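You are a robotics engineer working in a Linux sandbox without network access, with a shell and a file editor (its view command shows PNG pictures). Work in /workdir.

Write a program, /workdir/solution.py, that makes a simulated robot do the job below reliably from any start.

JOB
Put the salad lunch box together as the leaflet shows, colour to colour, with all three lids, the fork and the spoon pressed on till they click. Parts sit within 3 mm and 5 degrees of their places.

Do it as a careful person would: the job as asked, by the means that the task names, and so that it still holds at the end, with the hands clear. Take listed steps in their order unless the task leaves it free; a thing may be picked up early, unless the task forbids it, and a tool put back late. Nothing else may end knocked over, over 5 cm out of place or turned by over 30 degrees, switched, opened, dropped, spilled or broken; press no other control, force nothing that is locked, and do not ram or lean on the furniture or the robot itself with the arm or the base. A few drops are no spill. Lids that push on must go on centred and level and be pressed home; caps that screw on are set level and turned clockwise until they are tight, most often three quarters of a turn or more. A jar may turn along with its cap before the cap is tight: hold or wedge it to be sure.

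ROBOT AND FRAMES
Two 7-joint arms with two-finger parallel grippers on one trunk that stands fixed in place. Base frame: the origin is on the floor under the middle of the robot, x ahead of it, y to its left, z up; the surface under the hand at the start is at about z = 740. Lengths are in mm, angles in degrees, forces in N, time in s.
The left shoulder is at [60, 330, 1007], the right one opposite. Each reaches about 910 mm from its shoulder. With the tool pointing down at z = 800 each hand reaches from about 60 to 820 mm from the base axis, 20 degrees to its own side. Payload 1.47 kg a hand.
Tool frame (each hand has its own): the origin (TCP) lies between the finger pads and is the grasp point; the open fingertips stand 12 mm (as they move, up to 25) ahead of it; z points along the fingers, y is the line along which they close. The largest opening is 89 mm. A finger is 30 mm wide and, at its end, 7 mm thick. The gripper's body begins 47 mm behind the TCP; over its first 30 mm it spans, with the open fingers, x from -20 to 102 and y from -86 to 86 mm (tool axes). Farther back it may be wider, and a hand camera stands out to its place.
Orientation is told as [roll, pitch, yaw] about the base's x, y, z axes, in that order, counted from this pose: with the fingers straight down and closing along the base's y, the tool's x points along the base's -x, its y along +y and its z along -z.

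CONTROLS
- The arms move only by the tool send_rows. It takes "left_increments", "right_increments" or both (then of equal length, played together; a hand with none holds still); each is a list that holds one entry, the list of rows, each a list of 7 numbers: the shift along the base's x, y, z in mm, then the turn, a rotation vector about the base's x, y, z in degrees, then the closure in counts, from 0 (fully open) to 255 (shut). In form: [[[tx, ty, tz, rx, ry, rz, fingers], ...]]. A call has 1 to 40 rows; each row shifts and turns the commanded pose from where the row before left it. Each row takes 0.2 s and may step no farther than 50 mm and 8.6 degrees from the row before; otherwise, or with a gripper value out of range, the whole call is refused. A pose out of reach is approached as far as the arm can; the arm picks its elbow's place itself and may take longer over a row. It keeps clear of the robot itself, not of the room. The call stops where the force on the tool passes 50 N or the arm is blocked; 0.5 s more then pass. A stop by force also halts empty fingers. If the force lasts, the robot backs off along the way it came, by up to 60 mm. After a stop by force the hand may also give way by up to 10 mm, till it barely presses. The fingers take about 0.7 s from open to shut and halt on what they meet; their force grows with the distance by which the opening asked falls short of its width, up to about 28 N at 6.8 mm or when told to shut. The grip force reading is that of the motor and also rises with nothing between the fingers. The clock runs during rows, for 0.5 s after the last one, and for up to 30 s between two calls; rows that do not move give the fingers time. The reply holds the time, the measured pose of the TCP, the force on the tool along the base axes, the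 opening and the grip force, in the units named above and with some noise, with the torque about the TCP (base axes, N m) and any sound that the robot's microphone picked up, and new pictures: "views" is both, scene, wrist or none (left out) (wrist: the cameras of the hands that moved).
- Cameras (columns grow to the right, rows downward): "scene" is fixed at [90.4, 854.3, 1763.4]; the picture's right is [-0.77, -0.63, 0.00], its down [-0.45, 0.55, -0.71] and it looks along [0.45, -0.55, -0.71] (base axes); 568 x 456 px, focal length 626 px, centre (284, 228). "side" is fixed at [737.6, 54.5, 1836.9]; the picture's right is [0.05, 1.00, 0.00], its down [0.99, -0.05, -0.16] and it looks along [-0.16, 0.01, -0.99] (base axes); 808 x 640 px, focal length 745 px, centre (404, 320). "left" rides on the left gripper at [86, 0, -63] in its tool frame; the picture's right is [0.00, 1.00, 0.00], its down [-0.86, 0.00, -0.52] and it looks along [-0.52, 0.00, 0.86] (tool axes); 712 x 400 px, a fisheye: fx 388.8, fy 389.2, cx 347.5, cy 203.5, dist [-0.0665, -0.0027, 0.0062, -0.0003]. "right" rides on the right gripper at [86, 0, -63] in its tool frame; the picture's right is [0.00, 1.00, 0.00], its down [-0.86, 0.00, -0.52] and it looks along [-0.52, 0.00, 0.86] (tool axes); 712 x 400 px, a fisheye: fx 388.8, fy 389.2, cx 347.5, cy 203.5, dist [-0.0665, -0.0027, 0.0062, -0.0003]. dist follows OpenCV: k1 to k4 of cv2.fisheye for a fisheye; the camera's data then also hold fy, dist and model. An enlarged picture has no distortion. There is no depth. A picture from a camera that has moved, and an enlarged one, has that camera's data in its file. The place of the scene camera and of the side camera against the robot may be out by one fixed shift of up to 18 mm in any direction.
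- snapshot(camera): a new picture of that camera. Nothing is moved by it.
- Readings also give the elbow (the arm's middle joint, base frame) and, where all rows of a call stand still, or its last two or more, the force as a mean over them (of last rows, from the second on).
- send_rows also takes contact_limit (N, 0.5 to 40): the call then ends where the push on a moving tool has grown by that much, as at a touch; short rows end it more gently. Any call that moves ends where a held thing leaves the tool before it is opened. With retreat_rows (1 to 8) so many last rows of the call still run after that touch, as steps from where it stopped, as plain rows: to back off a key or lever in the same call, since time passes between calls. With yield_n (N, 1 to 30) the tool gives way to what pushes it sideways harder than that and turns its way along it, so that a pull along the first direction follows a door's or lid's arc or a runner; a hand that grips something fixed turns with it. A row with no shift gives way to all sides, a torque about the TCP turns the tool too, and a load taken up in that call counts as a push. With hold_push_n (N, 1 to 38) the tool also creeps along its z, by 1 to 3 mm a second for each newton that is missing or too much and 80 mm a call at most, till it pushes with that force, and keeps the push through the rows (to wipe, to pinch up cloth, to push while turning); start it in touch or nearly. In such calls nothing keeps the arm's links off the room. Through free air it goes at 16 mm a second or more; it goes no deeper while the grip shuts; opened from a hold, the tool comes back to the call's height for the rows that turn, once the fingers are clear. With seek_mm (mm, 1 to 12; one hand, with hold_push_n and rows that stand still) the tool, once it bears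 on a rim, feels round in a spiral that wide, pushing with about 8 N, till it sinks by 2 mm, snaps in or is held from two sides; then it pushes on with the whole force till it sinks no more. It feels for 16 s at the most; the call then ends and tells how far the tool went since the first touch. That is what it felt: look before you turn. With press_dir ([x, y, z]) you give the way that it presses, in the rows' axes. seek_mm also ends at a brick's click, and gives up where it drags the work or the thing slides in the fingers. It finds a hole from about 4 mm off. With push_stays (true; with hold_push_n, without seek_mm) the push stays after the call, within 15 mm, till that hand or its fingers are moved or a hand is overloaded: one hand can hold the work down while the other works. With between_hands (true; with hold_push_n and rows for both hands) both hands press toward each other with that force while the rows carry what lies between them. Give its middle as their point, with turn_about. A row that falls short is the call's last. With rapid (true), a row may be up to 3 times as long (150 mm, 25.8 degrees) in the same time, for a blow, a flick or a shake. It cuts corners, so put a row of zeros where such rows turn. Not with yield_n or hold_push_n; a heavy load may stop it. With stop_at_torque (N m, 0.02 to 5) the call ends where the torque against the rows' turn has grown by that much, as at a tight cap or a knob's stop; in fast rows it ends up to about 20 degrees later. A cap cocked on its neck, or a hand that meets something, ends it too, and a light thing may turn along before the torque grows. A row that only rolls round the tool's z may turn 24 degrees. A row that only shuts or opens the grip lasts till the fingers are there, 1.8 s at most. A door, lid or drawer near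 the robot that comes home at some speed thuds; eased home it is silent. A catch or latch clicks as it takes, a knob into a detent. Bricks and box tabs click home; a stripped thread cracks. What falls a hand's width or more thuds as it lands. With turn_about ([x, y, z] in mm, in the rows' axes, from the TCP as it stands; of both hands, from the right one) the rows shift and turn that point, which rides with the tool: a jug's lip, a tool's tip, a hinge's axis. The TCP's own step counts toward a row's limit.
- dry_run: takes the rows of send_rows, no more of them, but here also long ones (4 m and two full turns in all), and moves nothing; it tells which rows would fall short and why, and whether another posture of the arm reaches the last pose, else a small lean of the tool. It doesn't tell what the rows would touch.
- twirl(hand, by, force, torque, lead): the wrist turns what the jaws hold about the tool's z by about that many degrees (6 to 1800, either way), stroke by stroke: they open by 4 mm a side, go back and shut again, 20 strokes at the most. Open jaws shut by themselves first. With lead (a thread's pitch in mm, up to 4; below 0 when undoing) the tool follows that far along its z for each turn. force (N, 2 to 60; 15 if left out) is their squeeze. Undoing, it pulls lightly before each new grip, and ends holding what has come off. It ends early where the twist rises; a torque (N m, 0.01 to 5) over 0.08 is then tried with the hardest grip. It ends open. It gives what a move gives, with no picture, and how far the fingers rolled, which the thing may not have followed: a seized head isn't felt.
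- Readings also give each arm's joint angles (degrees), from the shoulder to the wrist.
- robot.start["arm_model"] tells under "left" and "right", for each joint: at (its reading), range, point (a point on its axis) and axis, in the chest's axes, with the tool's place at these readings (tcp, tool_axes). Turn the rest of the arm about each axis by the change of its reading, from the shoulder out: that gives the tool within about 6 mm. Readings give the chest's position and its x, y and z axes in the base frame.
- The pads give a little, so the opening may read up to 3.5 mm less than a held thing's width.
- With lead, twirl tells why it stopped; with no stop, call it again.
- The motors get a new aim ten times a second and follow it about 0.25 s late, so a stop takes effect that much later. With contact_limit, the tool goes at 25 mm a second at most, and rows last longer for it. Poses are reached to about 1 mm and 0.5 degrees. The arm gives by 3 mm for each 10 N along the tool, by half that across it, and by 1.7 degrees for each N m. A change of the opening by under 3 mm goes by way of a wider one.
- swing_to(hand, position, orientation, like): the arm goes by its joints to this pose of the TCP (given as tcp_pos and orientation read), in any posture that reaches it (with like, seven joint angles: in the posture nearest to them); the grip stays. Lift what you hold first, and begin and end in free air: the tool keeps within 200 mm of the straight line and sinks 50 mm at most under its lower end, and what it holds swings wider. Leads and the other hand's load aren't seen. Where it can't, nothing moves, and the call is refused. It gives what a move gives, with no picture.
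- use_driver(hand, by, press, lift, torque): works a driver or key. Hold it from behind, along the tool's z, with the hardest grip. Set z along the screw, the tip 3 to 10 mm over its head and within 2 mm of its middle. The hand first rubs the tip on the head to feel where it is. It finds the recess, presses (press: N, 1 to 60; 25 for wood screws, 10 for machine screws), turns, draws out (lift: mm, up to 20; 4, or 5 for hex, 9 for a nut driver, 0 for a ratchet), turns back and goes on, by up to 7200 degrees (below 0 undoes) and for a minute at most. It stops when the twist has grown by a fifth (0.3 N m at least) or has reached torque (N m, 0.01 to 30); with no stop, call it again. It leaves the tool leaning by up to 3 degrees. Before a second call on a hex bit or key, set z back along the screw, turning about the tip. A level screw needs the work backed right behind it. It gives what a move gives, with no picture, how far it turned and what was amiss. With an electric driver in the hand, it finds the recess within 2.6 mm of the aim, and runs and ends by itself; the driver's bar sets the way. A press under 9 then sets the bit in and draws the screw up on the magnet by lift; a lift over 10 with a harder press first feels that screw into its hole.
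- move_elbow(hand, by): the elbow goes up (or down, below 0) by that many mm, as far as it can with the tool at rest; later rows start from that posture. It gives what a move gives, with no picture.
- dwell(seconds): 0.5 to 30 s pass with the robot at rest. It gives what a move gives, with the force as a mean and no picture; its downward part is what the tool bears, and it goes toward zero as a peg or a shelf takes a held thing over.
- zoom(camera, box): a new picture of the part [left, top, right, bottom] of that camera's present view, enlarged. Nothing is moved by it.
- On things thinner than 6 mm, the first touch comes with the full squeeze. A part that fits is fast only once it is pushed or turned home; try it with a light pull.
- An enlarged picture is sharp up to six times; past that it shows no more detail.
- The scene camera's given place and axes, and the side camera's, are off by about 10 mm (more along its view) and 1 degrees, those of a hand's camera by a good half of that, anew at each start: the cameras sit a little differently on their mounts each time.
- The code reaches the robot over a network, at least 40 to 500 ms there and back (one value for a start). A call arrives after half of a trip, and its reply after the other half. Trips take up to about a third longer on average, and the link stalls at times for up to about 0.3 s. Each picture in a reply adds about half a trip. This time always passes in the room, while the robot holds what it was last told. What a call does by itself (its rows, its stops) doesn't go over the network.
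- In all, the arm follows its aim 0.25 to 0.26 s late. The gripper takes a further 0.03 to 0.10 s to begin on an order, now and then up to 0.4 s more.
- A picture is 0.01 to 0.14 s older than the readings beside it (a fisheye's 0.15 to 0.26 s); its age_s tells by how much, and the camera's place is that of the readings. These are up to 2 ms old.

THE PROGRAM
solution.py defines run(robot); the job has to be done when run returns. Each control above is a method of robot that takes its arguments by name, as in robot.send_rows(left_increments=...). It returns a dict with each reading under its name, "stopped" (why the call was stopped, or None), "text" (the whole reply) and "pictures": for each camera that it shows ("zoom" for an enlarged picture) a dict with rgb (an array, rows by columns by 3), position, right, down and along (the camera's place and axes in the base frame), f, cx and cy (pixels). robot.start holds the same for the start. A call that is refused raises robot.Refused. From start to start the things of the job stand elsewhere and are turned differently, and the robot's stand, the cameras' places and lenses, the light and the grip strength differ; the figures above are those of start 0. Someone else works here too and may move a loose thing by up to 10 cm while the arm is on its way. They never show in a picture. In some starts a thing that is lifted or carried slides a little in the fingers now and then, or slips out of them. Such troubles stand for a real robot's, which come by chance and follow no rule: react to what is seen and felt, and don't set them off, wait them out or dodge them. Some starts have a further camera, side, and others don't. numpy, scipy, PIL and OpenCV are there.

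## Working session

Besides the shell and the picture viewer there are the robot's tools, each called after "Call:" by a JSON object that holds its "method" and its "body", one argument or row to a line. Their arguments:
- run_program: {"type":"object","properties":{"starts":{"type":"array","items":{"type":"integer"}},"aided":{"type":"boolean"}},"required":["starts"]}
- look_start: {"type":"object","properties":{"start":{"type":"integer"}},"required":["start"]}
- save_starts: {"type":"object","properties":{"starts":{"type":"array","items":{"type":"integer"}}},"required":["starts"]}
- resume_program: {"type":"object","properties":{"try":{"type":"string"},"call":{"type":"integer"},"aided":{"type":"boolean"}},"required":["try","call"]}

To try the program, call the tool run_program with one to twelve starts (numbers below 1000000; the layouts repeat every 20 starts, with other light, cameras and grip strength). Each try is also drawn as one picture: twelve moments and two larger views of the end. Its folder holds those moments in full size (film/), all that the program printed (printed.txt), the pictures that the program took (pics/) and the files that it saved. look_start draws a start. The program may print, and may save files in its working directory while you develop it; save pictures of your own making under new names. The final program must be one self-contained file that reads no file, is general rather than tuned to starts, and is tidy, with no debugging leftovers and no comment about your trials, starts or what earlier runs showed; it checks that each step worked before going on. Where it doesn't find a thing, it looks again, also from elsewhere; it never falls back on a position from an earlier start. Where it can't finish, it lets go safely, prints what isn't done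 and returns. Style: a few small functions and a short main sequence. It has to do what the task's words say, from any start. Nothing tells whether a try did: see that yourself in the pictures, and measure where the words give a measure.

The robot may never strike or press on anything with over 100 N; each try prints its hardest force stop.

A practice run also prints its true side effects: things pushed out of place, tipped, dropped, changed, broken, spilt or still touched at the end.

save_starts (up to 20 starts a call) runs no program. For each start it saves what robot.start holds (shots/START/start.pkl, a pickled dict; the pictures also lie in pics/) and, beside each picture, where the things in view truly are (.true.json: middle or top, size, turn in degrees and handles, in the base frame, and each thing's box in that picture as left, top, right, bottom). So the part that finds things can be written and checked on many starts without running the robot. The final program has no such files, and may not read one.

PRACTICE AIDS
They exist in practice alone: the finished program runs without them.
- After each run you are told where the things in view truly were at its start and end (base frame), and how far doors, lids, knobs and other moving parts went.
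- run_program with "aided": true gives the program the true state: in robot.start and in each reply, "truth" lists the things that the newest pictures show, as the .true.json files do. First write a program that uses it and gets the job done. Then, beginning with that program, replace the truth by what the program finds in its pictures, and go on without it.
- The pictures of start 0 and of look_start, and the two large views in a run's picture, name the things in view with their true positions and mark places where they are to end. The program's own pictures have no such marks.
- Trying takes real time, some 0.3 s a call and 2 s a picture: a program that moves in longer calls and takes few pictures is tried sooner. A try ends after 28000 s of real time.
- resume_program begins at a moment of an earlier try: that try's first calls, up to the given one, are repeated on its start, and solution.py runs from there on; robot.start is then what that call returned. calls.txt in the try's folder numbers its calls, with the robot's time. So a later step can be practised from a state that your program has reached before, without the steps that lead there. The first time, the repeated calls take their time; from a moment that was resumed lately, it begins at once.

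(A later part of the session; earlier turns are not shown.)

```bash
cd /workdir; cat dev/build.sh; wc -l dev/src/*.py; cat dev/src/f_job.py
```

```text
#!/bin/bash
cd /workdir/dev; python3 - <<'PY'
import glob
open('/workdir/solution.py','w').write('\n\n\n'.join(open(f).read().strip('\n') for f in sorted(glob.glob('src/*.py')))+'\n')
PY
python3 -m py_compile ../solution.py; wc ../solution.py; awk 'length>120{print FILENAME": "FNR": "length}' src/*.py; python3 -m pyflakes ../solution.py 2>/dev/null
   78 dev/src/a_geometry.py
  212 dev/src/b_parts.py
  220 dev/src/c_vision.py
  175 dev/src/d_arm.py
  114 dev/src/e_plan.py
  491 dev/src/f_job.py
 1290 total
# --------------------------------------------------------------------- job

class Job:
    def __init__(self, robot):
        self.arms = [Arm(robot, "left"), Arm(robot, "right")]
        self.troubles = (Trouble, robot.Refused)
        self.tub, (self.board, self.rail) = make_tub(), make_board()
        self.parts, self.done = leaflet(self.tub), []
        self.doubted = []  # things that may have been moved since they were seen

    def other(self, arm):
        return self.arms[arm is self.arms[0]]

    def things(self, *but):
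        every = self.tub, self.board, self.rail, *self.parts
        return [thing for thing in every if thing not in but and thing.pose is not None]

    def park(self, arm):
        """Put the hand aside, where its camera watches the tub."""
        if self.tub.pose is None:
            arm.swing(arm.home)
        elif not arm.parked:
            watched = self.tub.pose[:3, 3] + (0, 0, TUB_HEIGHT)
            eye = np.clip(watched + (-200, 440 * arm.side, 330), (400, -640, 0), (600, 640, 2000))
            T = tool_pose(bearing(watched - eye), 80)
            T[:3, 3] = eye - (T @ CAMERA)[:3, 3]
            arm.rise(SWING_HEIGHT)
            arm.swing(T)
            arm.grip(FULL_OPENING)
            arm.parked = True

    def use(self, arm):
        if not self.other(arm).offers:
            self.park(self.other(arm))
        arm.parked = False
        arm.rise(SWING_HEIGHT)

    # ---- looking

    def scans(self):
        """Views of the whole table for each hand: from above, and if more are wanted, at a slant."""
        for lean in (25, 45):
            views = {arm: [] for arm in self.arms}
            for arm in self.arms:
                self.use(arm)
                for y, x in product((80, 260, 440), (480, 660)):
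                    arm.aim(np.array([x, 50 + y * arm.side, TABLE]), 450, lean)
                    views[arm].append(arm.look())
            yield views

    def survey(self):
        """Look over the table, set both cameras right on the tub and find the parts."""
        for views in self.scans():
            every = sum(views.values(), [])
            found = likeliest(sightings(self.tub, every, guesses(self.tub, every, TABLE + BOARD_THICKNESS)), 0.05)
            self.tub.pose = None if found is None else flat(*found[:3, 3], bearing(found[:3, 0]))
            if found is not None and self.calibrate(views):
                self.board.pose = self.rail.pose = self.tub.pose
                for part in self.parts:
                    self.identify(part, every)
                return
        raise Trouble("the tub is not to be seen")

    def calibrate(self, views):
        """Find how the cameras sit on their mounts from views of the tub from all sides. Tells whether they agree."""
        close = {arm: [] for arm in self.arms}
        for arm in self.arms:
            self.use(arm)
            for stance in ((300, 10, 0, 100), (250, 20, 20), (300, 10, 0, -100), (250, 20, -20), (260, 50)):
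                arm.aim(self.tub.pose[:3, 3] + (0, 0, 40), *stance)
                close[arm].append(arm.look(self.tub.points))
            self.park(arm)
            close[arm].append(arm.look(self.tub.points, margin=40))
            close[arm] += showing(self.tub, self.tub.pose, views[arm])

        spread = np.array([7, 7, 9, 0.8, 0.8, 0.8] * 2 + [8, 8, 8, 1.5])

        def draw(x):
            for arm, mount in zip(self.arms, np.reshape((x * spread)[:12], (2, 6))):
                arm.mount = mount
                for view in close[arm] + views[arm]:
                    view.remount(mount)
            return drawn(self.tub, self.tub.pose @ flat(*(x * spread)[12:]), sum(close.values(), []), fully=True)

        x, score = adjust(draw, len(spread))
        agreed = score > 0.3
        draw(x * agreed)
        self.tub.pose = self.tub.pose @ flat(*(x * spread)[12:])
        return agreed

    def update(self, part, T):
        """Note the part's new pose. What is put together slides on the board as one."""
        box = [self.tub, *self.done]
        if part not in box:
            part.pose = T
            return
        change = inv(part.pose) @ T
        shift = part.pose @ flat(*change[:2, 3], 0, (bearing(change[:, 0]) + 90) % 180 - 90) @ inv(part.pose)
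        for piece in box:
            piece.pose = shift @ piece.pose

    def plausible(self, part, T):
        """False where a known thing of the part's colour is, and for a divider that would balance on top of things."""
        top = apply(T, [(0, 0, part.corners[:, 2].max())])
        alike = [thing for thing in self.things(part) if thing.blocks[0].colour == part.blocks[0].colour]
        if part.plate and tilt_of(T) < 60 and T[2, 3] > self.board.pose[2, 3] + 30:
            return False
        return all(thing.distance(top) > (22 if part.plate else 2.5) for thing in alike)

    def identify(self, part, views):
        """Find the part in the views, on the board or else on top of something."""
        seen = []
        for shapes, ground in product(([part], part.guises), self.board.pose[2, 3] + np.arange(0, 70, 22)):
            for shape in shapes:
                seen += [(score, T) for score, T in sightings(shape, views, guesses(shape, views, ground))
                         if self.plausible(part, T)]
            if likeliest(seen, least=0.42) is not None:
                break
        found = likeliest(seen)
        if found is not None:
            self.update(part, levelled(part, found))
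        return found is not None

    def track(self, part, views, spread, least=0.25, drops=(0,)):
        """Refine the part's pose; False if the views do not show it about where it was, or that much lower."""
        fits = [fit(part, raised(part.pose, -drop), views, spread) for drop in drops]
        found, score = max(fits, key=lambda found: found[1] - apart(found[0], part.pose) / 200)
        if score > least:
            self.update(part, found)
        return score > least

    def inspect(self, part, distance=330, sway=20, margin=110):
        """Three views of the place where the part is thought to be; next to a wall of the tub, from the open side."""
        spot = part.points.mean(0)
        arm = min(self.arms, key=lambda arm: (arm.offers, norm(spot - arm.shoulder) + 150 * arm.parked))
        self.use(arm)
        right, left = (self.tub.blocks[0].distance(apply(inv(self.tub.pose), [spot]) + (0, y, 0)) for y in (-1, 1))
        shun, views = 10 * (right - left) * (right < 28), []
        for lean, aside in ((30 + 0.75 * sway, 0), (30 - 0.75 * sway, sway), (30 - 0.75 * sway, -sway)):
            arm.aim(spot, distance, lean, aside + shun)
            views.append(arm.look(part.points, margin=margin))
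        return views

    def search(self, part):
        """Look for the part where it was last seen, then all over the table."""
        if part.pose is not None and self.identify(part, self.inspect(part)):
            return
        for views in self.scans():
            if self.identify(part, sum(views.values(), [])) and self.identify(part, self.inspect(part)):
                return
        raise Trouble(f"the {part.name} is not to be seen")

    def locate_in_place(self, part):
        """Measure the part against its base; False if it is not about at its place."""
        part.pose = part.place
        views = self.inspect(part, distance=280, sway=14, margin=70)
        if not self.track(part, views, IN_ITS_PLACE, least=0.3):
            return False
        part.pose = levelled(part, part.pose)
        self.track(part.base, views, ON_THE_BOARD)
        return True

    # ---- handling

    def hover(self, arm, T):
        """Bring the hand high above the pose."""
        self.use(arm)
        above = [raised(T, z - T[2, 3]) for z in np.arange(max(SWING_HEIGHT, T[2, 3] + 80), CARRY_HEIGHT + 19, -10)]
        arm.swing(next((T for T in above if arm.reaches(T)), above[-1]))

    def pick(self, part, way):
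        """Take the part up. Gives the tool's pose in the part's frame."""
        arm = way.arm
        part.tried += (way.grasp,)
        self.hover(arm, part.pose @ way.offset @ way.grasp)
        arm.grip(FULL_OPENING)
        self.check_lies(part, arm)
        way = way_to_pick(part, part.pose, way, self.things(part)) or way
        part.pose = part.pose @ way.offset
        arm.grip(way.opening)
        arm.move(raised(part.pose @ way.grasp, max(CARRY_HEIGHT - part.pose[2, 3], 40)))
        arm.move(raised(part.pose @ way.grasp, 30), step=5, contact_limit=5)
        if not arm.stopped:
            self.check_lies(part, arm)
            arm.align(raised(part.pose @ way.grasp, 28), within=0.8)
            arm.move(part.pose @ way.grasp, step=3, contact_limit=4)
        T = part.pose @ way.grasp
        if arm.pose[2, 3] > T[2, 3] + 3:
            self.doubted += near(self.things(part, self.tub, self.board, self.rail, *self.done), T, 130)
            raise Trouble(f"the hand met something above the {part.name}")
        if part.thin:
            arm.grip(part.width + part.play)
            arm.sink(T[2, 3] - 10, 0.6, 1.5)
        arm.grip(0)
        self.check_hold(part, arm)
        grasp = way.grasp @ pose((inv(T) @ arm.pose)[:3, 3] * (1, 0, 1))
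        part.pose = arm.pose @ inv(grasp)
        if self.other(arm).offers:
            self.withdraw(self.other(arm))
        arm.rise(arm.pose[2, 3] + CARRY_HEIGHT - part.points[:, 2].min())
        self.check_hold(part, arm)
        return grasp

    def check_lies(self, part, arm):
        before, spread = part.pose, IN_ITS_STAND if part.plate else WHERE_IT_LAY
        if not self.track(part, [arm.look(part.points)], spread) or apart(before, part.pose) > 6:
            raise Trouble(f"the {part.name} is no longer where it was")

    def check_hold(self, part, arm):
        if not arm.holds(part):
            raise Trouble(f"the {part.name} is not in the hand")

    def carry(self, part, arm, grasp, to):
        """Bring the held part over that pose."""
        T = raised(to, CARRY_HEIGHT - to[2, 3]) @ grasp
        arm.move(T, settle=4)
        if not arm.stopped and (apart(T, arm.pose) > 15 or norm(turn_of(T @ inv(arm.pose))) > 4):
            arm.rise(SWING_HEIGHT)
            arm.swing(raised(T, 20))
            arm.move(T, settle=4)
        part.pose = arm.pose @ inv(grasp)
        if not arm.holds(part):
            part.pose[2, 3] = self.board.pose[2, 3]
        self.check_hold(part, arm)

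    def let_go(self, part, arm):
        arm.grip(max(part.width, arm.opening) + part.play)
        arm.rise(SWING_HEIGHT)

    def set_down(self, part, arm, grasp, spot):
        self.carry(part, arm, grasp, spot)
        arm.move(raised(spot, 20) @ grasp, step=5, contact_limit=4)
        if not arm.stopped:
            arm.align(raised(spot, 20) @ grasp)
            arm.sink((spot @ grasp)[2, 3] - 6, 2, 3)
        part.pose = spot

    def measure_held(self, part, arm):
        """Look at the held part and its base with both hands. Gives the tool's pose in the part's frame."""
        views = [eye.look(part.points, part.base.points) for eye in (arm, self.other(arm))]
        for piece in finger_pieces(arm.opening):
            views[1].hide(apply(arm.pose, piece))
        if not self.track(part, views, IN_THE_HAND, drops=range(0, np.ptp(part.band), 6)):
            raise Trouble(f"the {part.name} has shifted in the hand")
        for view in views:
            view.hide(apply(part.pose, part.blocks[0].corners))
        if not self.track(part.base, views, ON_THE_BOARD, least=0.18):
            raise Trouble(f"the {part.base.name} is no longer where it was")
        return inv(part.pose) @ arm.pose

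    def insert(self, part, way, grasp):
        """Lower the held part into its place; if it catches, lift it, measure anew and try a little to the side."""
        arm = way.arm
        for nudge in ((0, 0), (0, 0), (1.3, 0), (-1.3, 0), (0, 1), (0, -1), (2.6, 0), (-2.6, 0)):
            self.carry(part, arm, grasp, part.place @ way.offset)
            grasp = self.measure_held(part, arm)
            way = best_way(arm, part, grasp, [part.place], self.things(part), [way.opening], part.slack,
                           [bearing(way.offset[:3, 0])]) or way
            T = part.place @ flat(*nudge) @ way.offset @ grasp
            arm.move(raised(T, CARRY_HEIGHT - part.place[2, 3]), step=10)
            arm.move(raised(T, part.entry + 3), step=5, contact_limit=4)
            if not arm.stopped:
                arm.align(raised(T, part.entry + 3))
                part.pose = arm.pose @ inv(grasp)
                self.check_hold(part, arm)
                if arm.sink(T[2, 3] - 1, 2, 5) < 4.5:
                    return
            arm.rise(T[2, 3] + CARRY_HEIGHT - part.place[2, 3])
        raise Trouble(f"the {part.name} does not go in")

    def transfer(self, part, plan):
        """Take the part to its place. If it does not go in, put it back."""
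        arm, clicks, origin = plan.pick.arm, plan.pick.arm.clicks, None
        try:
            grasp = self.pick(part, plan.pick)
            origin = part.pose if part.pose[2, 3] < CARRY_HEIGHT else part.place
            self.insert(part, plan.put, grasp)
            if part.clicks and arm.clicks == clicks:
                arm.press(12)
        except self.troubles:
            if origin is not None and arm.holds(part):
                self.set_down(part, arm, grasp, origin)
            raise
        finally:
            self.let_go(part, arm)
            part.clicked = arm.clicks > clicks

    def withdraw(self, arm):
        """Give up what the hand holds out, and get out of the way."""
        arm.grip(arm.opening + 12)
        arm.move(arm.pose @ flat(z=-100), step=10)
        arm.offers = False
        self.park(arm)

    def hand_over(self, part, way, puts):
        """Take up a fallen divider by its edges and hold it out upright, for the other hand to put it in."""
        plate, giver, grasp = part.plate, way.arm, None
        try:
            grasp = self.pick(plate, way)
            giver.rise(SWING_HEIGHT + 50)
            giver.swing(raised(giver.offer, 50))
            giver.move(giver.offer)
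            giver.offers = True
            held = giver.pose @ inv(grasp)
            part.pose = flat(*held[:3, 3] - (0, 0, plate.width / 2), bearing(held[:3, 0]))
            self.check_hold(plate, giver)
            seen = likeliest(sightings(part, self.inspect(part, 260, 14, 40), [part.pose]))
            puts = [put for put in puts if put.arm is not giver]
            plan = seen is not None and best_plan(part, seen, puts, [make_hand(giver.pose)])
            if not plan:
                raise Trouble(f"the other hand cannot take the {part.name}")
            part.pose = seen
            self.transfer(part, plan)
        finally:
            giver.offers = False
            if grasp is not None and giver.holds(plate):
                self.hover(giver, plate.pose @ grasp)
                self.set_down(plate, giver, grasp, plate.pose)
            if not giver.parked:
                self.let_go(plate, giver)

    def topple(self, part):
        """Feel down the wall on which a divider leans, and draw it over by its top edge so that it falls flat."""
        across = part.pose[:3, 1] * (1, 1, 0)
        away = max((across, -across), key=lambda way: self.tub.distance([part.points.mean(0) + way]))
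        edge = flat(*apply(part.pose, (0, 0, part.band[1])), bearing(away))
        poses = [edge @ flat(22, y, tip_ahead(0) + 5) @ tool_pose(heading, 0)
                 for y, heading in product((0, 20, -20), EITHER_WAY)]
        arm, T = min(product(self.arms, poses), key=lambda option: Arm.strain(*option))
        if not arm.reaches(T) or clearance(T, 0, self.things(part)) < 1:
            raise Trouble(f"there is no way to take the {part.name}")
        self.hover(arm, T)
        arm.grip(0)
        arm.move(T, step=5, contact_limit=4)
        if not arm.stopped:
            arm.move(flat(*-10 * edge[:2, 0]) @ T, step=0.5, contact_limit=1.5)
            arm.sink(T[2, 3] - 12, 1, 3)
            arm.press(3, 45 * edge[:2, 0])
        arm.rise(SWING_HEIGHT)

    def recover(self, part, puts):
        """Put a fallen divider in, or else slide it to where it can be gripped. Tells whether it is in its place."""
        plate = part.plate
        plate.pose, part.pose = part.pose @ inv(FALLEN), None
        offers = [Way(3 * cost, arm, grasp, flat(), 0) for (cost, grasp), arm in product(grasps(plate), self.arms)
                  if any(put.arm is not arm for put in puts)]
        plan = self.plan(plate, offers)
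        if not plan:
            self.slide_clear(plate, offers)
            return False
        self.hand_over(part, plan.pick, puts)
        return self.secure(part)

    def stages(self, part, puts):
        """Poses on free spots before the board from which the part can be put in; then those to right it from."""
        things = self.things(part)
        front = apply(self.board.pose, (-235 - np.ptp(part.corners[:, 1]) / 2, 0, -BOARD_THICKNESS))
        spots = [flat(*front + (0, y, 0), bearing(part.place[:3, 0])) for y in range(-400, 401, 50)]
        good = []
        for spot in sorted(spots, key=lambda spot: apart(spot, part.pose)):
            if gaps(part, spot, self.things(part, self.board)).min() > 20 and best_plan(part, spot, puts, things):
                good.append(spot)
                yield spot
        for spot in good[:4] * part.rolls:
            righted = ways_to_put(self.arms, part, [spot], things)
            lying = [spot @ flat(yaw=yaw) @ LYING for yaw in range(0, 360, 60)]
            yield from (T for T in lying if best_plan(part, T, righted, things))

    def set_aside(self, part, puts):
        """Set the part down where it can be taken better. False if there is no way to."""
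        things = self.things(part)
        for spot in self.stages(part, puts):
            plan = best_plan(part, part.pose, ways_to_put(self.arms, part, [spot], things), things)
            if plan:
                try:
                    self.set_down(part, plan.put.arm, self.pick(part, plan.pick), spot @ plan.put.offset)
                finally:
                    self.let_go(part, plan.put.arm)
                return True
        return False

    def slide_clear(self, part, puts):
        """Slide the part over even ground to where there is room to grip it."""
        others, options = self.things(part, self.board), []
        least = np.minimum(gaps(part, part.pose, others) - 0.5, 15)
        for heading in np.radians(ROUND):
            step = 10 * np.array([np.cos(heading), np.sin(heading)])
            for count in range(1, 14):
                T = flat(*count * step) @ part.pose
                ahead = (flat(*2 * step) @ T)[None, :3, 3]
                if abs(self.board.distance(ahead)) > 6 or any(gaps(part, T, others) < least):
                    break
                plan = count in (4, 7, 10, 13) and best_plan(part, T, puts, self.things(part))
                if plan:
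                    options.append((plan.cost + count, *count * step))
        if not options:
            raise Trouble(f"there is no way to take the {part.name}")
        self.push(part, 5, min(options)[1:])

    def push(self, part, force, slide=(0, 0)):
        """Press on the part's top with the shut fingers and slide it that far. Gives how much too high it is."""
        top = flat(*apply(part.pose, (*part.spots[0][:2], part.band[1])))
        way = cheapest(ways_to_put(self.arms, TOUCH, [top, flat(*slide) @ top], self.things(part)))
        if way is None:
            raise Trouble(f"there is no room to press the {part.name}")
        arm, clicks, T = way.arm, way.arm.clicks, top @ way.offset @ way.grasp
        self.hover(arm, T)
        arm.grip(0)
        arm.move(raised(T, 20), step=5, contact_limit=5)
        if not arm.stopped:
            arm.align(raised(T, 20), within=0.8)
            if arm.sink(T[2, 3] - 6, 1.5, 2) > 1:
                arm.press(force, slide)
        above = arm.pose[2, 3] - T[2, 3]
        arm.rise(SWING_HEIGHT)
        part.clicked |= arm.clicks > clicks
        part.pose = flat(*slide) @ part.pose
        return above

    def secure(self, part):
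        """Check a part that was let go at its place, and push it home if need be. Tells whether it is."""
        if part.plate:
            part.pose = part.place
            return any(abs(self.push(part, force)) < 2.5 for force in (4, 12))
        for pushes in range(4):
            if not self.locate_in_place(part):
                return False
            aside, above, turned = misfit(part)
            if aside < 2.3 and above < 1.5 and turned < 4 and (part.clicked or not part.clicks or pushes > 1):
                return True
            if aside > 10 or turned > 15 or part.rolls or pushes == 3:
                return False
            if part.clicks:
                self.push(part, 20)
            else:
                self.push(part, 4, (part.place - part.pose)[:2, 3])

    def plan(self, part, puts):
        return None if part.pose is None else best_plan(part, part.pose, puts, self.things(part))

    def swap_twins(self, part, puts):
        """Of two like parts, begin with the other if that one can be gripped, unless this one lies in the way."""
        for twin in self.things(part, *self.done):
            if twin.name == part.name and self.plan(twin, puts) and apart(part.pose, part.place) > 90:
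                part.pose, twin.pose = twin.pose, part.pose
                return True
        return False

    def attempt(self, part):
        """Put the part in, or else bring it to where it can be taken better. Tells whether it is in its place."""
        while self.doubted:
            thing = self.doubted.pop()
            self.identify(thing, self.inspect(thing))
        self.search(part)
        puts = ways_to_put(self.arms, part, [part.place], self.things(part), part.slack)
        if part.fallen:
            return self.recover(part, puts)
        plan = self.plan(part, puts)
        if plan:
            self.transfer(part, plan)
            return self.secure(part)
        if part.plate:
            self.topple(part)
        elif not self.swap_twins(part, puts) and not self.set_aside(part, puts):
            self.slide_clear(part, puts)
        return False

    def install(self, part):
        for _ in range(10):
            try:
                if self.attempt(part):
                    self.done.append(part)
                    return
            except self.troubles as trouble:
                print(trouble)
                self.doubted.append(part.base)
        raise Trouble(f"the {part.name} is not in its place")


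def run(robot):
    job = Job(robot)
    try:
        job.survey()
        for part in job.parts:
            job.install(part)
    except job.troubles as trouble:
        print(f"Stopped: {trouble}. Not done:", ", ".join(part.name for part in job.parts if part not in job.done))
    for arm in job.arms:
        with suppress(*job.troubles):
            job.park(arm)
```

```bash
cd /workdir; cat dev/src/a_geometry.py dev/src/b_parts.py dev/src/d_arm.py
```

```text
"""Puts the salad lunch box together, step by step as the leaflet shows.

Lengths are in mm and angles in degrees. A pose is a 4 x 4 matrix. A part's own
frame has its origin in the middle of its foot, x along its length and z up.
"""
from contextlib import suppress
from dataclasses import dataclass
from functools import cache, cached_property
from itertools import product

import cv2
import numpy as np
from scipy.spatial.transform import Rotation


class Trouble(Exception):
    """A step did not work."""


# ---------------------------------------------------------------- geometry

def pose(position=(0, 0, 0), turn=(0, 0, 0)):
    T = np.eye(4)
    T[:3, :3] = Rotation.from_rotvec(np.array(turn, float), degrees=True).as_matrix()
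    T[:3, 3] = position
    return T


def flat(x=0, y=0, z=0, yaw=0):
    return pose((x, y, z), (0, 0, yaw))


def raised(T, by):
    return flat(z=by) @ T


def apply(T, points):
    return np.asarray(points, float) @ T[:3, :3].T + T[:3, 3]


def apart(T, other):
    return norm((T - other)[:3, 3])


def turn_of(T):
    return Rotation.from_matrix(T[:3, :3]).as_rotvec(degrees=True)


def bearing(v):
    return np.degrees(np.arctan2(v[1], v[0]))


def tilt_of(T):
    return np.degrees(np.arccos(np.clip(T[2, 2], -1, 1)))


inv, norm = np.linalg.inv, np.linalg.norm
DOWN = pose(turn=(180, 0, 0))


def tool_pose(heading, lean):
    """The tool with its camera toward `heading` and its fingers leaning that way."""
    return flat(yaw=heading) @ pose(turn=(0, -lean, 0)) @ DOWN


def tilt_and_heading(T):
    """The tool's tilt about the x and y axes of its heading, and that heading."""
    axis = np.cross([0, 0, -1], T[:3, 2])
    tilt = axis / max(norm(axis), 1e-9) * (180 - tilt_of(T))
    heading = bearing((pose(turn=-tilt) @ T)[:3, 0])
    return np.r_[apply(flat(yaw=-heading), tilt)[:2], heading]


def lattice(xs, ys, zs, pitch):
    axes = [np.linspace(a, b, int(np.ceil(abs(b - a) / pitch)) + 1) for a, b in (xs, ys, zs)]
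    return np.stack(np.meshgrid(*axes), -1).reshape(-1, 3)


# ------------------------------------------------------------------- parts

@dataclass
class Block:
    """A convex block with rounded corners. Its levels are (height, inset) pairs.

    A block without a colour is only an obstacle; one with a wall is open at the top; a hand may enter a roomy one.
    A faint one helps to recognise its part, but is too often hidden to follow the part by.
    """
    colour: str
    length: float
    width: float
    radius: float
    levels: list
    x: float = 0
    y: float = 0
    wall: float = 0
    roomy: bool = False
    faint: bool = False

    def ring(self, z, inset):
        steps = 9 if self.radius > 5 else 3
        angle = np.concatenate([np.linspace(k, k + 1, steps) for k in range(4)]) * np.pi / 2
        signs = np.repeat([(1, 1), (-1, 1), (-1, -1), (1, -1)], steps, axis=0)
        hubs = signs * (self.length / 2 - self.radius, self.width / 2 - self.radius) + (self.x, self.y)
        return np.c_[hubs + (self.radius - inset) * np.c_[np.cos(angle), np.sin(angle)], np.full(len(hubs), z)]

    def top(self, inward):
        return self.ring(self.levels[-1][0], self.levels[-1][1] + inward)

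    @cached_property
    def corners(self):
        return np.vstack([self.ring(*level) for level in self.levels])

    @cached_property
    def from_above(self):
        """The sets of corners whose hulls show as edges: the whole block, its top, its opening."""
        return [self.corners, *map(self.top, sorted({0, self.wall}))]

    @cached_property
    def from_below(self):
        return [self.corners, self.ring(*self.levels[0])]

    def distance(self, points):
        """The least distance of the points from the block and from what it may stand on."""
        out = abs(points[:, :2] - (self.x, self.y)) - (self.length / 2, self.width / 2) + self.radius
        aside = norm(np.maximum(out, 0), axis=1) + np.minimum(out.max(1), 0) - self.radius
        if self.roomy:
            aside = abs(aside + self.wall / 2) - self.wall / 2
        return np.max([aside, points[:, 2] - self.levels[-1][0], self.levels[0][0] - 22 - points[:, 2]], 0).min()


def upright(low, high, bevel=0):
    if not bevel:
        return [(low, 0), (high, 0)]
    return [(low, bevel), (low + bevel, 0), (high - bevel, 0), (high, bevel)]


@dataclass(eq=False)
class Part:
    name: str
    blocks: list
    goal: np.ndarray = None      # its place on its base
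    base: "Part" = None
    width: float = 0             # between the fingers, which close along its y
    band: tuple = ()             # the heights between which the pads hold it
    spots: tuple = ((0, 0, 0),)  # where it may be held, the best first
    yaws: tuple = (0,)           # the turns that leave it the same
    play: float = 5              # how far the fingers open to let it go
    entry: float = 12            # how far above its place the close fit begins
    slack: tuple = ((0, 0),)     # the heights and rolls with which it may be let go
    clicks: bool = False
    rolls: bool = False          # it may lie on its side
    thin: bool = False           # only the corners of leaning fingertips that touch the ground can grip it
    tilts: tuple = ((0, 0),)     # about which bearings, and how far, it may be found tilted
    guises: tuple = ()           # of a divider: how it looks when it leans, and when it lies flat
    pose: np.ndarray = None
    clicked: bool = False
    tried: tuple = ()            # the grasps used so far, so that a new attempt tends to another

    @cached_property
    def corners(self):
        return np.vstack([block.corners for block in self.blocks])

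    @property
    def points(self):
        return apply(self.pose, self.corners)

    @property
    def place(self):
        return self.base.pose @ self.goal

    @property
    def headings(self):
        return (0,) if len(self.yaws) > 1 else EITHER_WAY

    @property
    def plate(self):
        return self.guises[-1] if self.guises else None

    @property
    def telltale(self):
        """The height of the patch of colour by which it is spotted."""
        return self.band[1] if self.plate else self.blocks[0].corners[:, 2].mean()

    @property
    def fallen(self):
        return self.plate is not None and tilt_of(self.pose) > 50

    def distance(self, points):
        own = apply(inv(self.pose), points)
        return min(block.distance(own) for block in self.blocks)


ROUND, EITHER_WAY = tuple(range(0, 360, 15)), (0, 180)
TIPPED = ((0, 0), *product(ROUND[::6], [20]))
TUB_HEIGHT, FLOOR, BOARD_THICKNESS = 66, 4, 12
TABLE = 740
CARRY_HEIGHT, SWING_HEIGHT = TABLE + 120, TABLE + 200  # of a held part's foot; of the TCP
RINGS = {"yellow": (39, -67.5), "orange": (-39, -67.5)}
CLIP_ROWS = {"purple": 46, "red": -46}
FALLEN = pose((0, 25.8, 1.5), (90, 0, 0))  # a divider's frame in that of its plate
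LYING = pose((-22, 0, 20), (0, 87, 0))     # a pot on its side
TOUCH = Part("spot for the shut fingers", [], band=(0, 3), yaws=ROUND, play=0)


def make_tub():
    return Part("tub", [
        Block("teal", 160, 220, 16, upright(0, TUB_HEIGHT), wall=2.8, roomy=True),
        *[Block(colour, 50, 50, 25, upright(FLOOR, 9.7), *at, wall=2.2, faint=True)
          for colour, at in RINGS.items()],
        *[Block(None, 6, 10, 0, upright(FLOOR, 56), x, -26) for x in (74, -74)],
        Block(None, 10, 6, 0, upright(FLOOR, 56), 0, -104)])


def make_board():
    """The board with the table under it, and its back rail, about the tub's place."""
    table = Block(None, 3000, 3000, 0, upright(-50, -BOARD_THICKNESS))
    return (Part("board", [Block(None, 330, 860, 0, upright(-BOARD_THICKNESS, 0), -60), table]),
            Part("rail", [Block(None, 14, 860, 0, upright(0, 26), 98)]))


def make_hand(T):
    """A hand that holds a divider by its edges, as an obstacle."""
    return Part("hand", [Block(None, 30, 80, 0, upright(-20, 23)), Block(None, 16, 150, 0, upright(-60, -22)),
                         Block(None, 170, 110, 0, upright(-260, -48), 25)], pose=T)


def make_pack(tub, x):
    return Part("freezer pack", [Block("blue", 103.8, 49.7, 8.7, upright(0, 17.6, 1.8))], flat(x, 42, FLOOR, 90), tub,
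                width=50, band=(9, 18), spots=tuple(product((0, 15, -15, 32, -32), [0], [0])), yaws=EITHER_WAY, play=4,
                entry=6, slack=tuple(product((0, 3, 6, 9), (0, 5, -5, 10, -10))), tilts=(*TIPPED, (90, 50), (270, 50)))


def make_grid(tub):
    blocks = [Block("green", 123.6, 150.6, 12, upright(0, 3)), Block("green", 40, 10, 3, upright(3, 27))]
    return Part("drain grid", blocks, flat(0, 43, FLOOR + 18, 90), tub,
                width=10, band=(8, 27), yaws=EITHER_WAY, play=10, entry=45, tilts=TIPPED)


def make_pot(name, colour, tub):
    blocks = [Block(colour, 44.2, 44.2, 22.1, [(0, 2.4), (44, 0)], wall=3.1)]
    return Part(name, blocks, flat(*RINGS[colour], FLOOR), tub, width=44, band=(29, 44), yaws=ROUND,
                entry=8, rolls=True, tilts=(*TIPPED, *product(ROUND[::2], [90]), (0, 180)))


def make_pot_lid(name, colour, tub):
    return Part(name, [Block(colour, 50.4, 50.4, 25.2, upright(0, 13.5))], flat(*RINGS[colour], 38), tub,
                width=50.5, band=(3, 14), yaws=ROUND, clicks=True, tilts=TIPPED)


def make_divider(name, length, goal, tub, ribs=(), **holding):
    channel = [Block("pale", 2.6, 6, 0, upright(0, 50), x, -4.2, faint=True) for x in ribs]
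    shaded, lit = ([Block(colour, length, 2.3, 0, upright(0, 51.6)), *channel] for colour in ("pale", "white"))
    leaning = Part(name, lit, band=(0, 52), tilts=tuple(product([0], (25, -25, 50, -50))), **holding)
    plate = Part(name, [Block("white", length, 51.6, 1, upright(0, 3))], goal, tub, width=52, band=(2, 3),
                 spots=((length / 2 - 4, 0, 0), (length / 2 - 4, 0, 3)), yaws=EITHER_WAY, thin=True)
    return Part(name, shaded, goal, tub, band=(28, 52), entry=63, guises=(leaning, plate),
                slack=tuple(product(range(0, 16, 3), [0])), **holding)


def make_box_lid(tub):
    blocks = [Block("teal", 70, 14, 4, upright(11, 29)), Block(None, 227, 167, 18, upright(0, 11))]
    for colour, y in CLIP_ROWS.items():
        blocks += [Block(colour, 7.6, 2.6, 0, upright(14, 26.2), x, y + jaw) for x in (-49, 19) for jaw in (7.8, -7.8)]
        blocks += [Block(colour, 7.6, 12.5, 0, upright(11, 17.7), x, y) for x in (-49, 19)]
        blocks += [Block(colour, 2.6, 11.8, 0, upright(11, 25), x, y) for x in (-67, 82)]
    return Part("box lid", blocks, flat(0, 0, 59, -90), tub,
                width=14, band=(14, 31), play=10, entry=9, clicks=True, tilts=TIPPED)


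def make_cutlery(name, colour, head, lid):
    blocks = [Block(colour, 100, 11.7, 3, upright(0, 8, 0.8), -22.5), Block(colour, *head)]
    return Part(name, blocks, flat(7.5, CLIP_ROWS[colour], 18), lid, width=12, band=(-1, 8), play=8, entry=10,
                spots=(*product([-22], [0], (0, 2.5, 5)), (-62, 0, 3), (20, 0, 3)),
                slack=tuple(product([0], (0, 4, -4, 8, -8))), clicks=True)


def leaflet(tub):
    """The parts in the order in which they go in."""
    lid = make_box_lid(tub)
    return [make_pack(tub, 34), make_pack(tub, -34), make_grid(tub),
            make_pot("crouton pot", "yellow", tub), make_pot("dressing pot", "orange", tub),
            make_pot_lid("crouton lid", "yellow", tub), make_pot_lid("dressing lid", "orange", tub),
            make_divider("long divider", 153, flat(0, -26, FLOOR), tub, ribs=(3.6, -3.6),
                         width=8.5, spots=((0, -3, 0),)),
            make_divider("short divider", 78, flat(0, -67.3, FLOOR, 90), tub, width=3, yaws=EITHER_WAY, play=4),
            lid,
            make_cutlery("spoon", "purple", (38, 30.5, 15.2, upright(2, 6), 53.5), lid),
            make_cutlery("fork", "red", (32, 21, 0, upright(2, 6), 56.5), lid)]


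# -------------------------------------------------------------------- arms

FULL_OPENING = 88.8
CAMERA = pose((86, 0, -63), (0, -31.1, 0)) @ flat(yaw=90)
WRIST_BACK, WRIST_OFFSET, ARM_LENGTH = 246.8, 76, 640
ELBOW_UP = (0, 20, 0, 90, 0, 60, 0)


def tip_ahead(opening):
    """How far the fingertips stand ahead of the TCP."""
    return np.sqrt(55 ** 2 - (opening / 2 - 9) ** 2) - 30


def finger_pieces(opening):
    """Points that outline the fingers' tips and links, in the tool's frame."""
    tip = np.array([0, opening / 2, tip_ahead(opening)])
    knuckle = np.array([0, 53 + 0.36 * opening, -40 - opening ** 2 / 300])
    link = np.linspace(tip + (0, 15, -40), knuckle, 14)
    end = tip + np.vstack([lattice((-15, 15), (0, 7), (-40, -1), 5), lattice((-8, 8), (14, 14), (-40, -9), 4),
                           lattice((-15, 15), (16, 16), (-48, -42), 4)])
    pieces = end, np.vstack([link + (7, 0, 0), link - (7, 0, 0)])
    return [piece * (1, side, 1) for piece in pieces for side in (1, -1)]


@cache
def hand_points(opening):
    """Points that outline the whole hand, in the tool's frame."""
    return np.vstack([*finger_pieces(opening),
                      lattice((-22, 33), (-52, 52), (-48, -48), 7),
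                      lattice((-24, -24), (-52, 52), (-110, -48), 9),
                      lattice((-58, -58), (-17, 17), (-122, -82), 9),
                      lattice((-50, -50), (-45, 45), (-260, -140), 30),
                      lattice((72, 108), (-15, 15), (-60, -60), 9)])


class Arm:
    def __init__(self, robot, name):
        self.robot, self.name = robot, name
        self.side = 1 if name == "left" else -1
        self.shoulder = np.array(robot.start["chest position"]) + (60, 330 * self.side, 0)
        self.home = flat(480, 390 * self.side, TABLE + 350) @ tool_pose(0, 25)
        self.offer = flat(540, 20 * self.side, TABLE + 190) @ tool_pose(-92 * self.side, 90) @ flat(yaw=-90 * self.side)
        self.lens = robot.start["pictures"][name]
        self.mount, self.gains = np.zeros(6), None
        self.closure, self.clicks, self.parked, self.offers = 0, 0, False, False
        self.read(robot.start)

    def read(self, reply):
        self.pose = pose(reply[self.name + "_tcp_pos"])
        angles = Rotation.from_euler("xyz", reply[self.name + "_orientation"], degrees=True)
        self.pose[:3, :3] = angles.as_matrix() * (-1, 1, -1)
        self.opening = reply[self.name + "_width"]
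        self.stopped = reply.get("stopped")
        heard = [line for line in reply.get("text", "").splitlines() if line.startswith("heard")]
        self.clicks += sum("snap" in line or "click" in line for line in heard)

    def wrist(self, T):
        return T[:3, 3] - WRIST_BACK * T[:3, 2] - self.shoulder

    def stretch(self, T):
        """The length of arm that this tool pose needs."""
        along = self.wrist(T) @ T[:3, 2]
        return np.hypot(along, norm(self.wrist(T) - along * T[:3, 2]) - WRIST_OFFSET)

    def twist(self, T):
        return (tilt_and_heading(T)[2] - bearing(self.wrist(T)) + 180) % 360 - 180

    def strain(self, T):
        twist, stretch = abs(self.twist(T)), self.stretch(T)
        return twist / 30 + max(0, twist - 125) + max(0, stretch - 600, 340 - stretch) / 4

    def reaches(self, T):
        return 230 < self.stretch(T) < ARM_LENGTH and self.wrist(T)[0] > 190 and abs(self.twist(T)) < 158

    def send(self, rows, **options):
        for i in range(0, len(rows), 40):
            batch = [[*map(float, row), self.closure] for row in rows[i:i + 40]]
            self.read(self.robot.send_rows(**{self.name + "_increments": [batch]}, **options))
            if self.stopped:
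                break

    def move(self, T, step=30, settle=2, **options):
        """Go to the pose in a straight line, turning so that what is held level stays level."""
        shift = T[:3, 3] - self.pose[:3, 3]
        a, b = (np.r_[tilt_and_heading(end)[:2], bearing(self.wrist(end)) + self.twist(end)] for end in (self.pose, T))
        count = int(max(norm(shift) / step, norm(b - a) / 7)) + 1
        turns = [flat(yaw=z) @ pose(turn=(x, y, 0)) for x, y, z in np.linspace(a, b, count + 1)]
        rows = [[*shift / count, *turn_of(q @ inv(p))] for p, q in zip(turns, turns[1:])]
        self.send(rows + [[0] * 6] * settle, **options)

    def swing_directly(self, T, elbow_up):
        angles = Rotation.from_matrix(T[:3, :3] * (-1, 1, -1)).as_euler("xyz", degrees=True)
        like = np.array([-bearing(self.wrist(T)), 0, 0, 0, 0, 0, self.twist(T)]) * self.side + ELBOW_UP
        self.read(self.robot.swing_to(hand=self.name, position=T[:3, 3].tolist(), orientation=angles.tolist(),
                                      **{"like": like.tolist()} if elbow_up else {}))

    def swing(self, T):
        """Go to the pose by the joints: with the elbow up if there is a way, if need be round about."""
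        for route, elbow_up in (([T], True), ([self.home, T], True), ([T], False)):
            with suppress(self.robot.Refused):
                for goal in route:
                    self.swing_directly(goal, elbow_up)
                return
        raise Trouble(f"the {self.name} arm finds no way")

    def align(self, T, within=0.35):
        """Correct the pose in small steps till it is right."""
        for _ in range(6):
            if norm((T - self.pose)[:2, 3]) < within and norm(turn_of(T @ inv(self.pose))) < 1.5 * within:
                break
            self.move(T, step=3)

    def sink(self, z, step, limit):
        """Go straight down to the height, or till the hand is pushed that hard. Gives what is left of the way."""
        way = self.pose[2, 3] - z
        count = int(max(way, 0) / step) + 1
        self.send([[0, 0, -way / count, 0, 0, 0]] * count + [[0] * 6] * 2, contact_limit=limit)
        return self.pose[2, 3] - z

    def rise(self, z):
        """Go straight up to the height, slowly at first."""
        steps = np.diff(np.minimum(np.cumsum([0, 4, 6, 10, 15, 20] + [25] * 12), z - self.pose[2, 3]))
        self.send([[0, 0, step, 0, 0, 0] for step in steps if step > 0] + [[0] * 6])

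    def press(self, force, slide=(0, 0)):
        """Press down with that force, and slide that far meanwhile."""
        count = 5 + int(norm(slide) / 5)
        rows = [[0] * 6] * 5 + [[slide[0] / count, slide[1] / count, 0, 0, 0, 0]] * count + [[0] * 6] * 2
        self.send(rows, hold_push_n=force, press_dir=[0, 0, -1])

    def holds(self, part):
        asked = FULL_OPENING * (1 - self.closure / 255)
        return max(part.width - 4, asked + 1.2) < self.opening < part.width + 3

    def grip(self, opening):
        self.closure = int(np.clip(round(255 * (1 - opening / FULL_OPENING)), 0, 255))
        self.send([[0] * 6] * 2)

    def aim(self, point, distance, lean, sway=0, turn=0):
        """Bring the camera to look at the point, with about that lean, swayed aside and turned about the tool."""
        def stance(lean):
            T = flat(yaw=bearing(point - self.shoulder)) @ pose(turn=(sway, 0, 0)) @ tool_pose(0, lean) @ flat(yaw=turn)
            return pose(point - apply(T @ CAMERA, (0, -0.12 * distance, distance))) @ T

        def unease(T):
            return max(0, 330 - self.stretch(T), self.stretch(T) - ARM_LENGTH + 15)

        leans = [lean + more for more in sorted(range(-60, 60, 4), key=abs) if -20 < lean + more < 65]
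        for T in sorted(map(stance, leans), key=unease)[:7:3]:
            with suppress(Trouble):
                self.swing(T)
                self.grip(FULL_OPENING)
                return
        raise Trouble(f"the {self.name} hand cannot look there")

    def look(self, *points, margin=25):
        """An enlarged picture of the points; without any, of the middle of the camera's view."""
        size, centre = np.array(self.lens["rgb"].shape[1::-1]), (self.lens["cx"], self.lens["cy"])
        middle, half = size / 2, size[1] / 2
        if points:
            seen = apply(inv(self.pose @ CAMERA), np.vstack(points))
            aside = norm(seen[:, :2], axis=1, keepdims=True) + 1e-9
            pixels = centre + self.lens["f"] * np.arctan2(aside, seen[:, 2:]) * seen[:, :2] / aside
            half = min(half, np.ptp(pixels, axis=0).max() / 2 + self.lens["f"] * margin / norm(seen.mean(0)))
            middle = np.clip((pixels.min(0) + pixels.max(0)) / 2, half, size - half)
        box = np.r_[middle - half, middle + half].round().tolist()
        picture = self.robot.zoom(camera=self.name, box=box)["pictures"]["zoom"]
        if self.gains is None:
            self.gains = white_balance(picture["rgb"])
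        view = View(picture, (self.pose @ CAMERA)[:3, 3], self.mount, self.gains)
        for piece in finger_pieces(self.opening):
            view.hide(apply(self.pose, piece))
        return view
```

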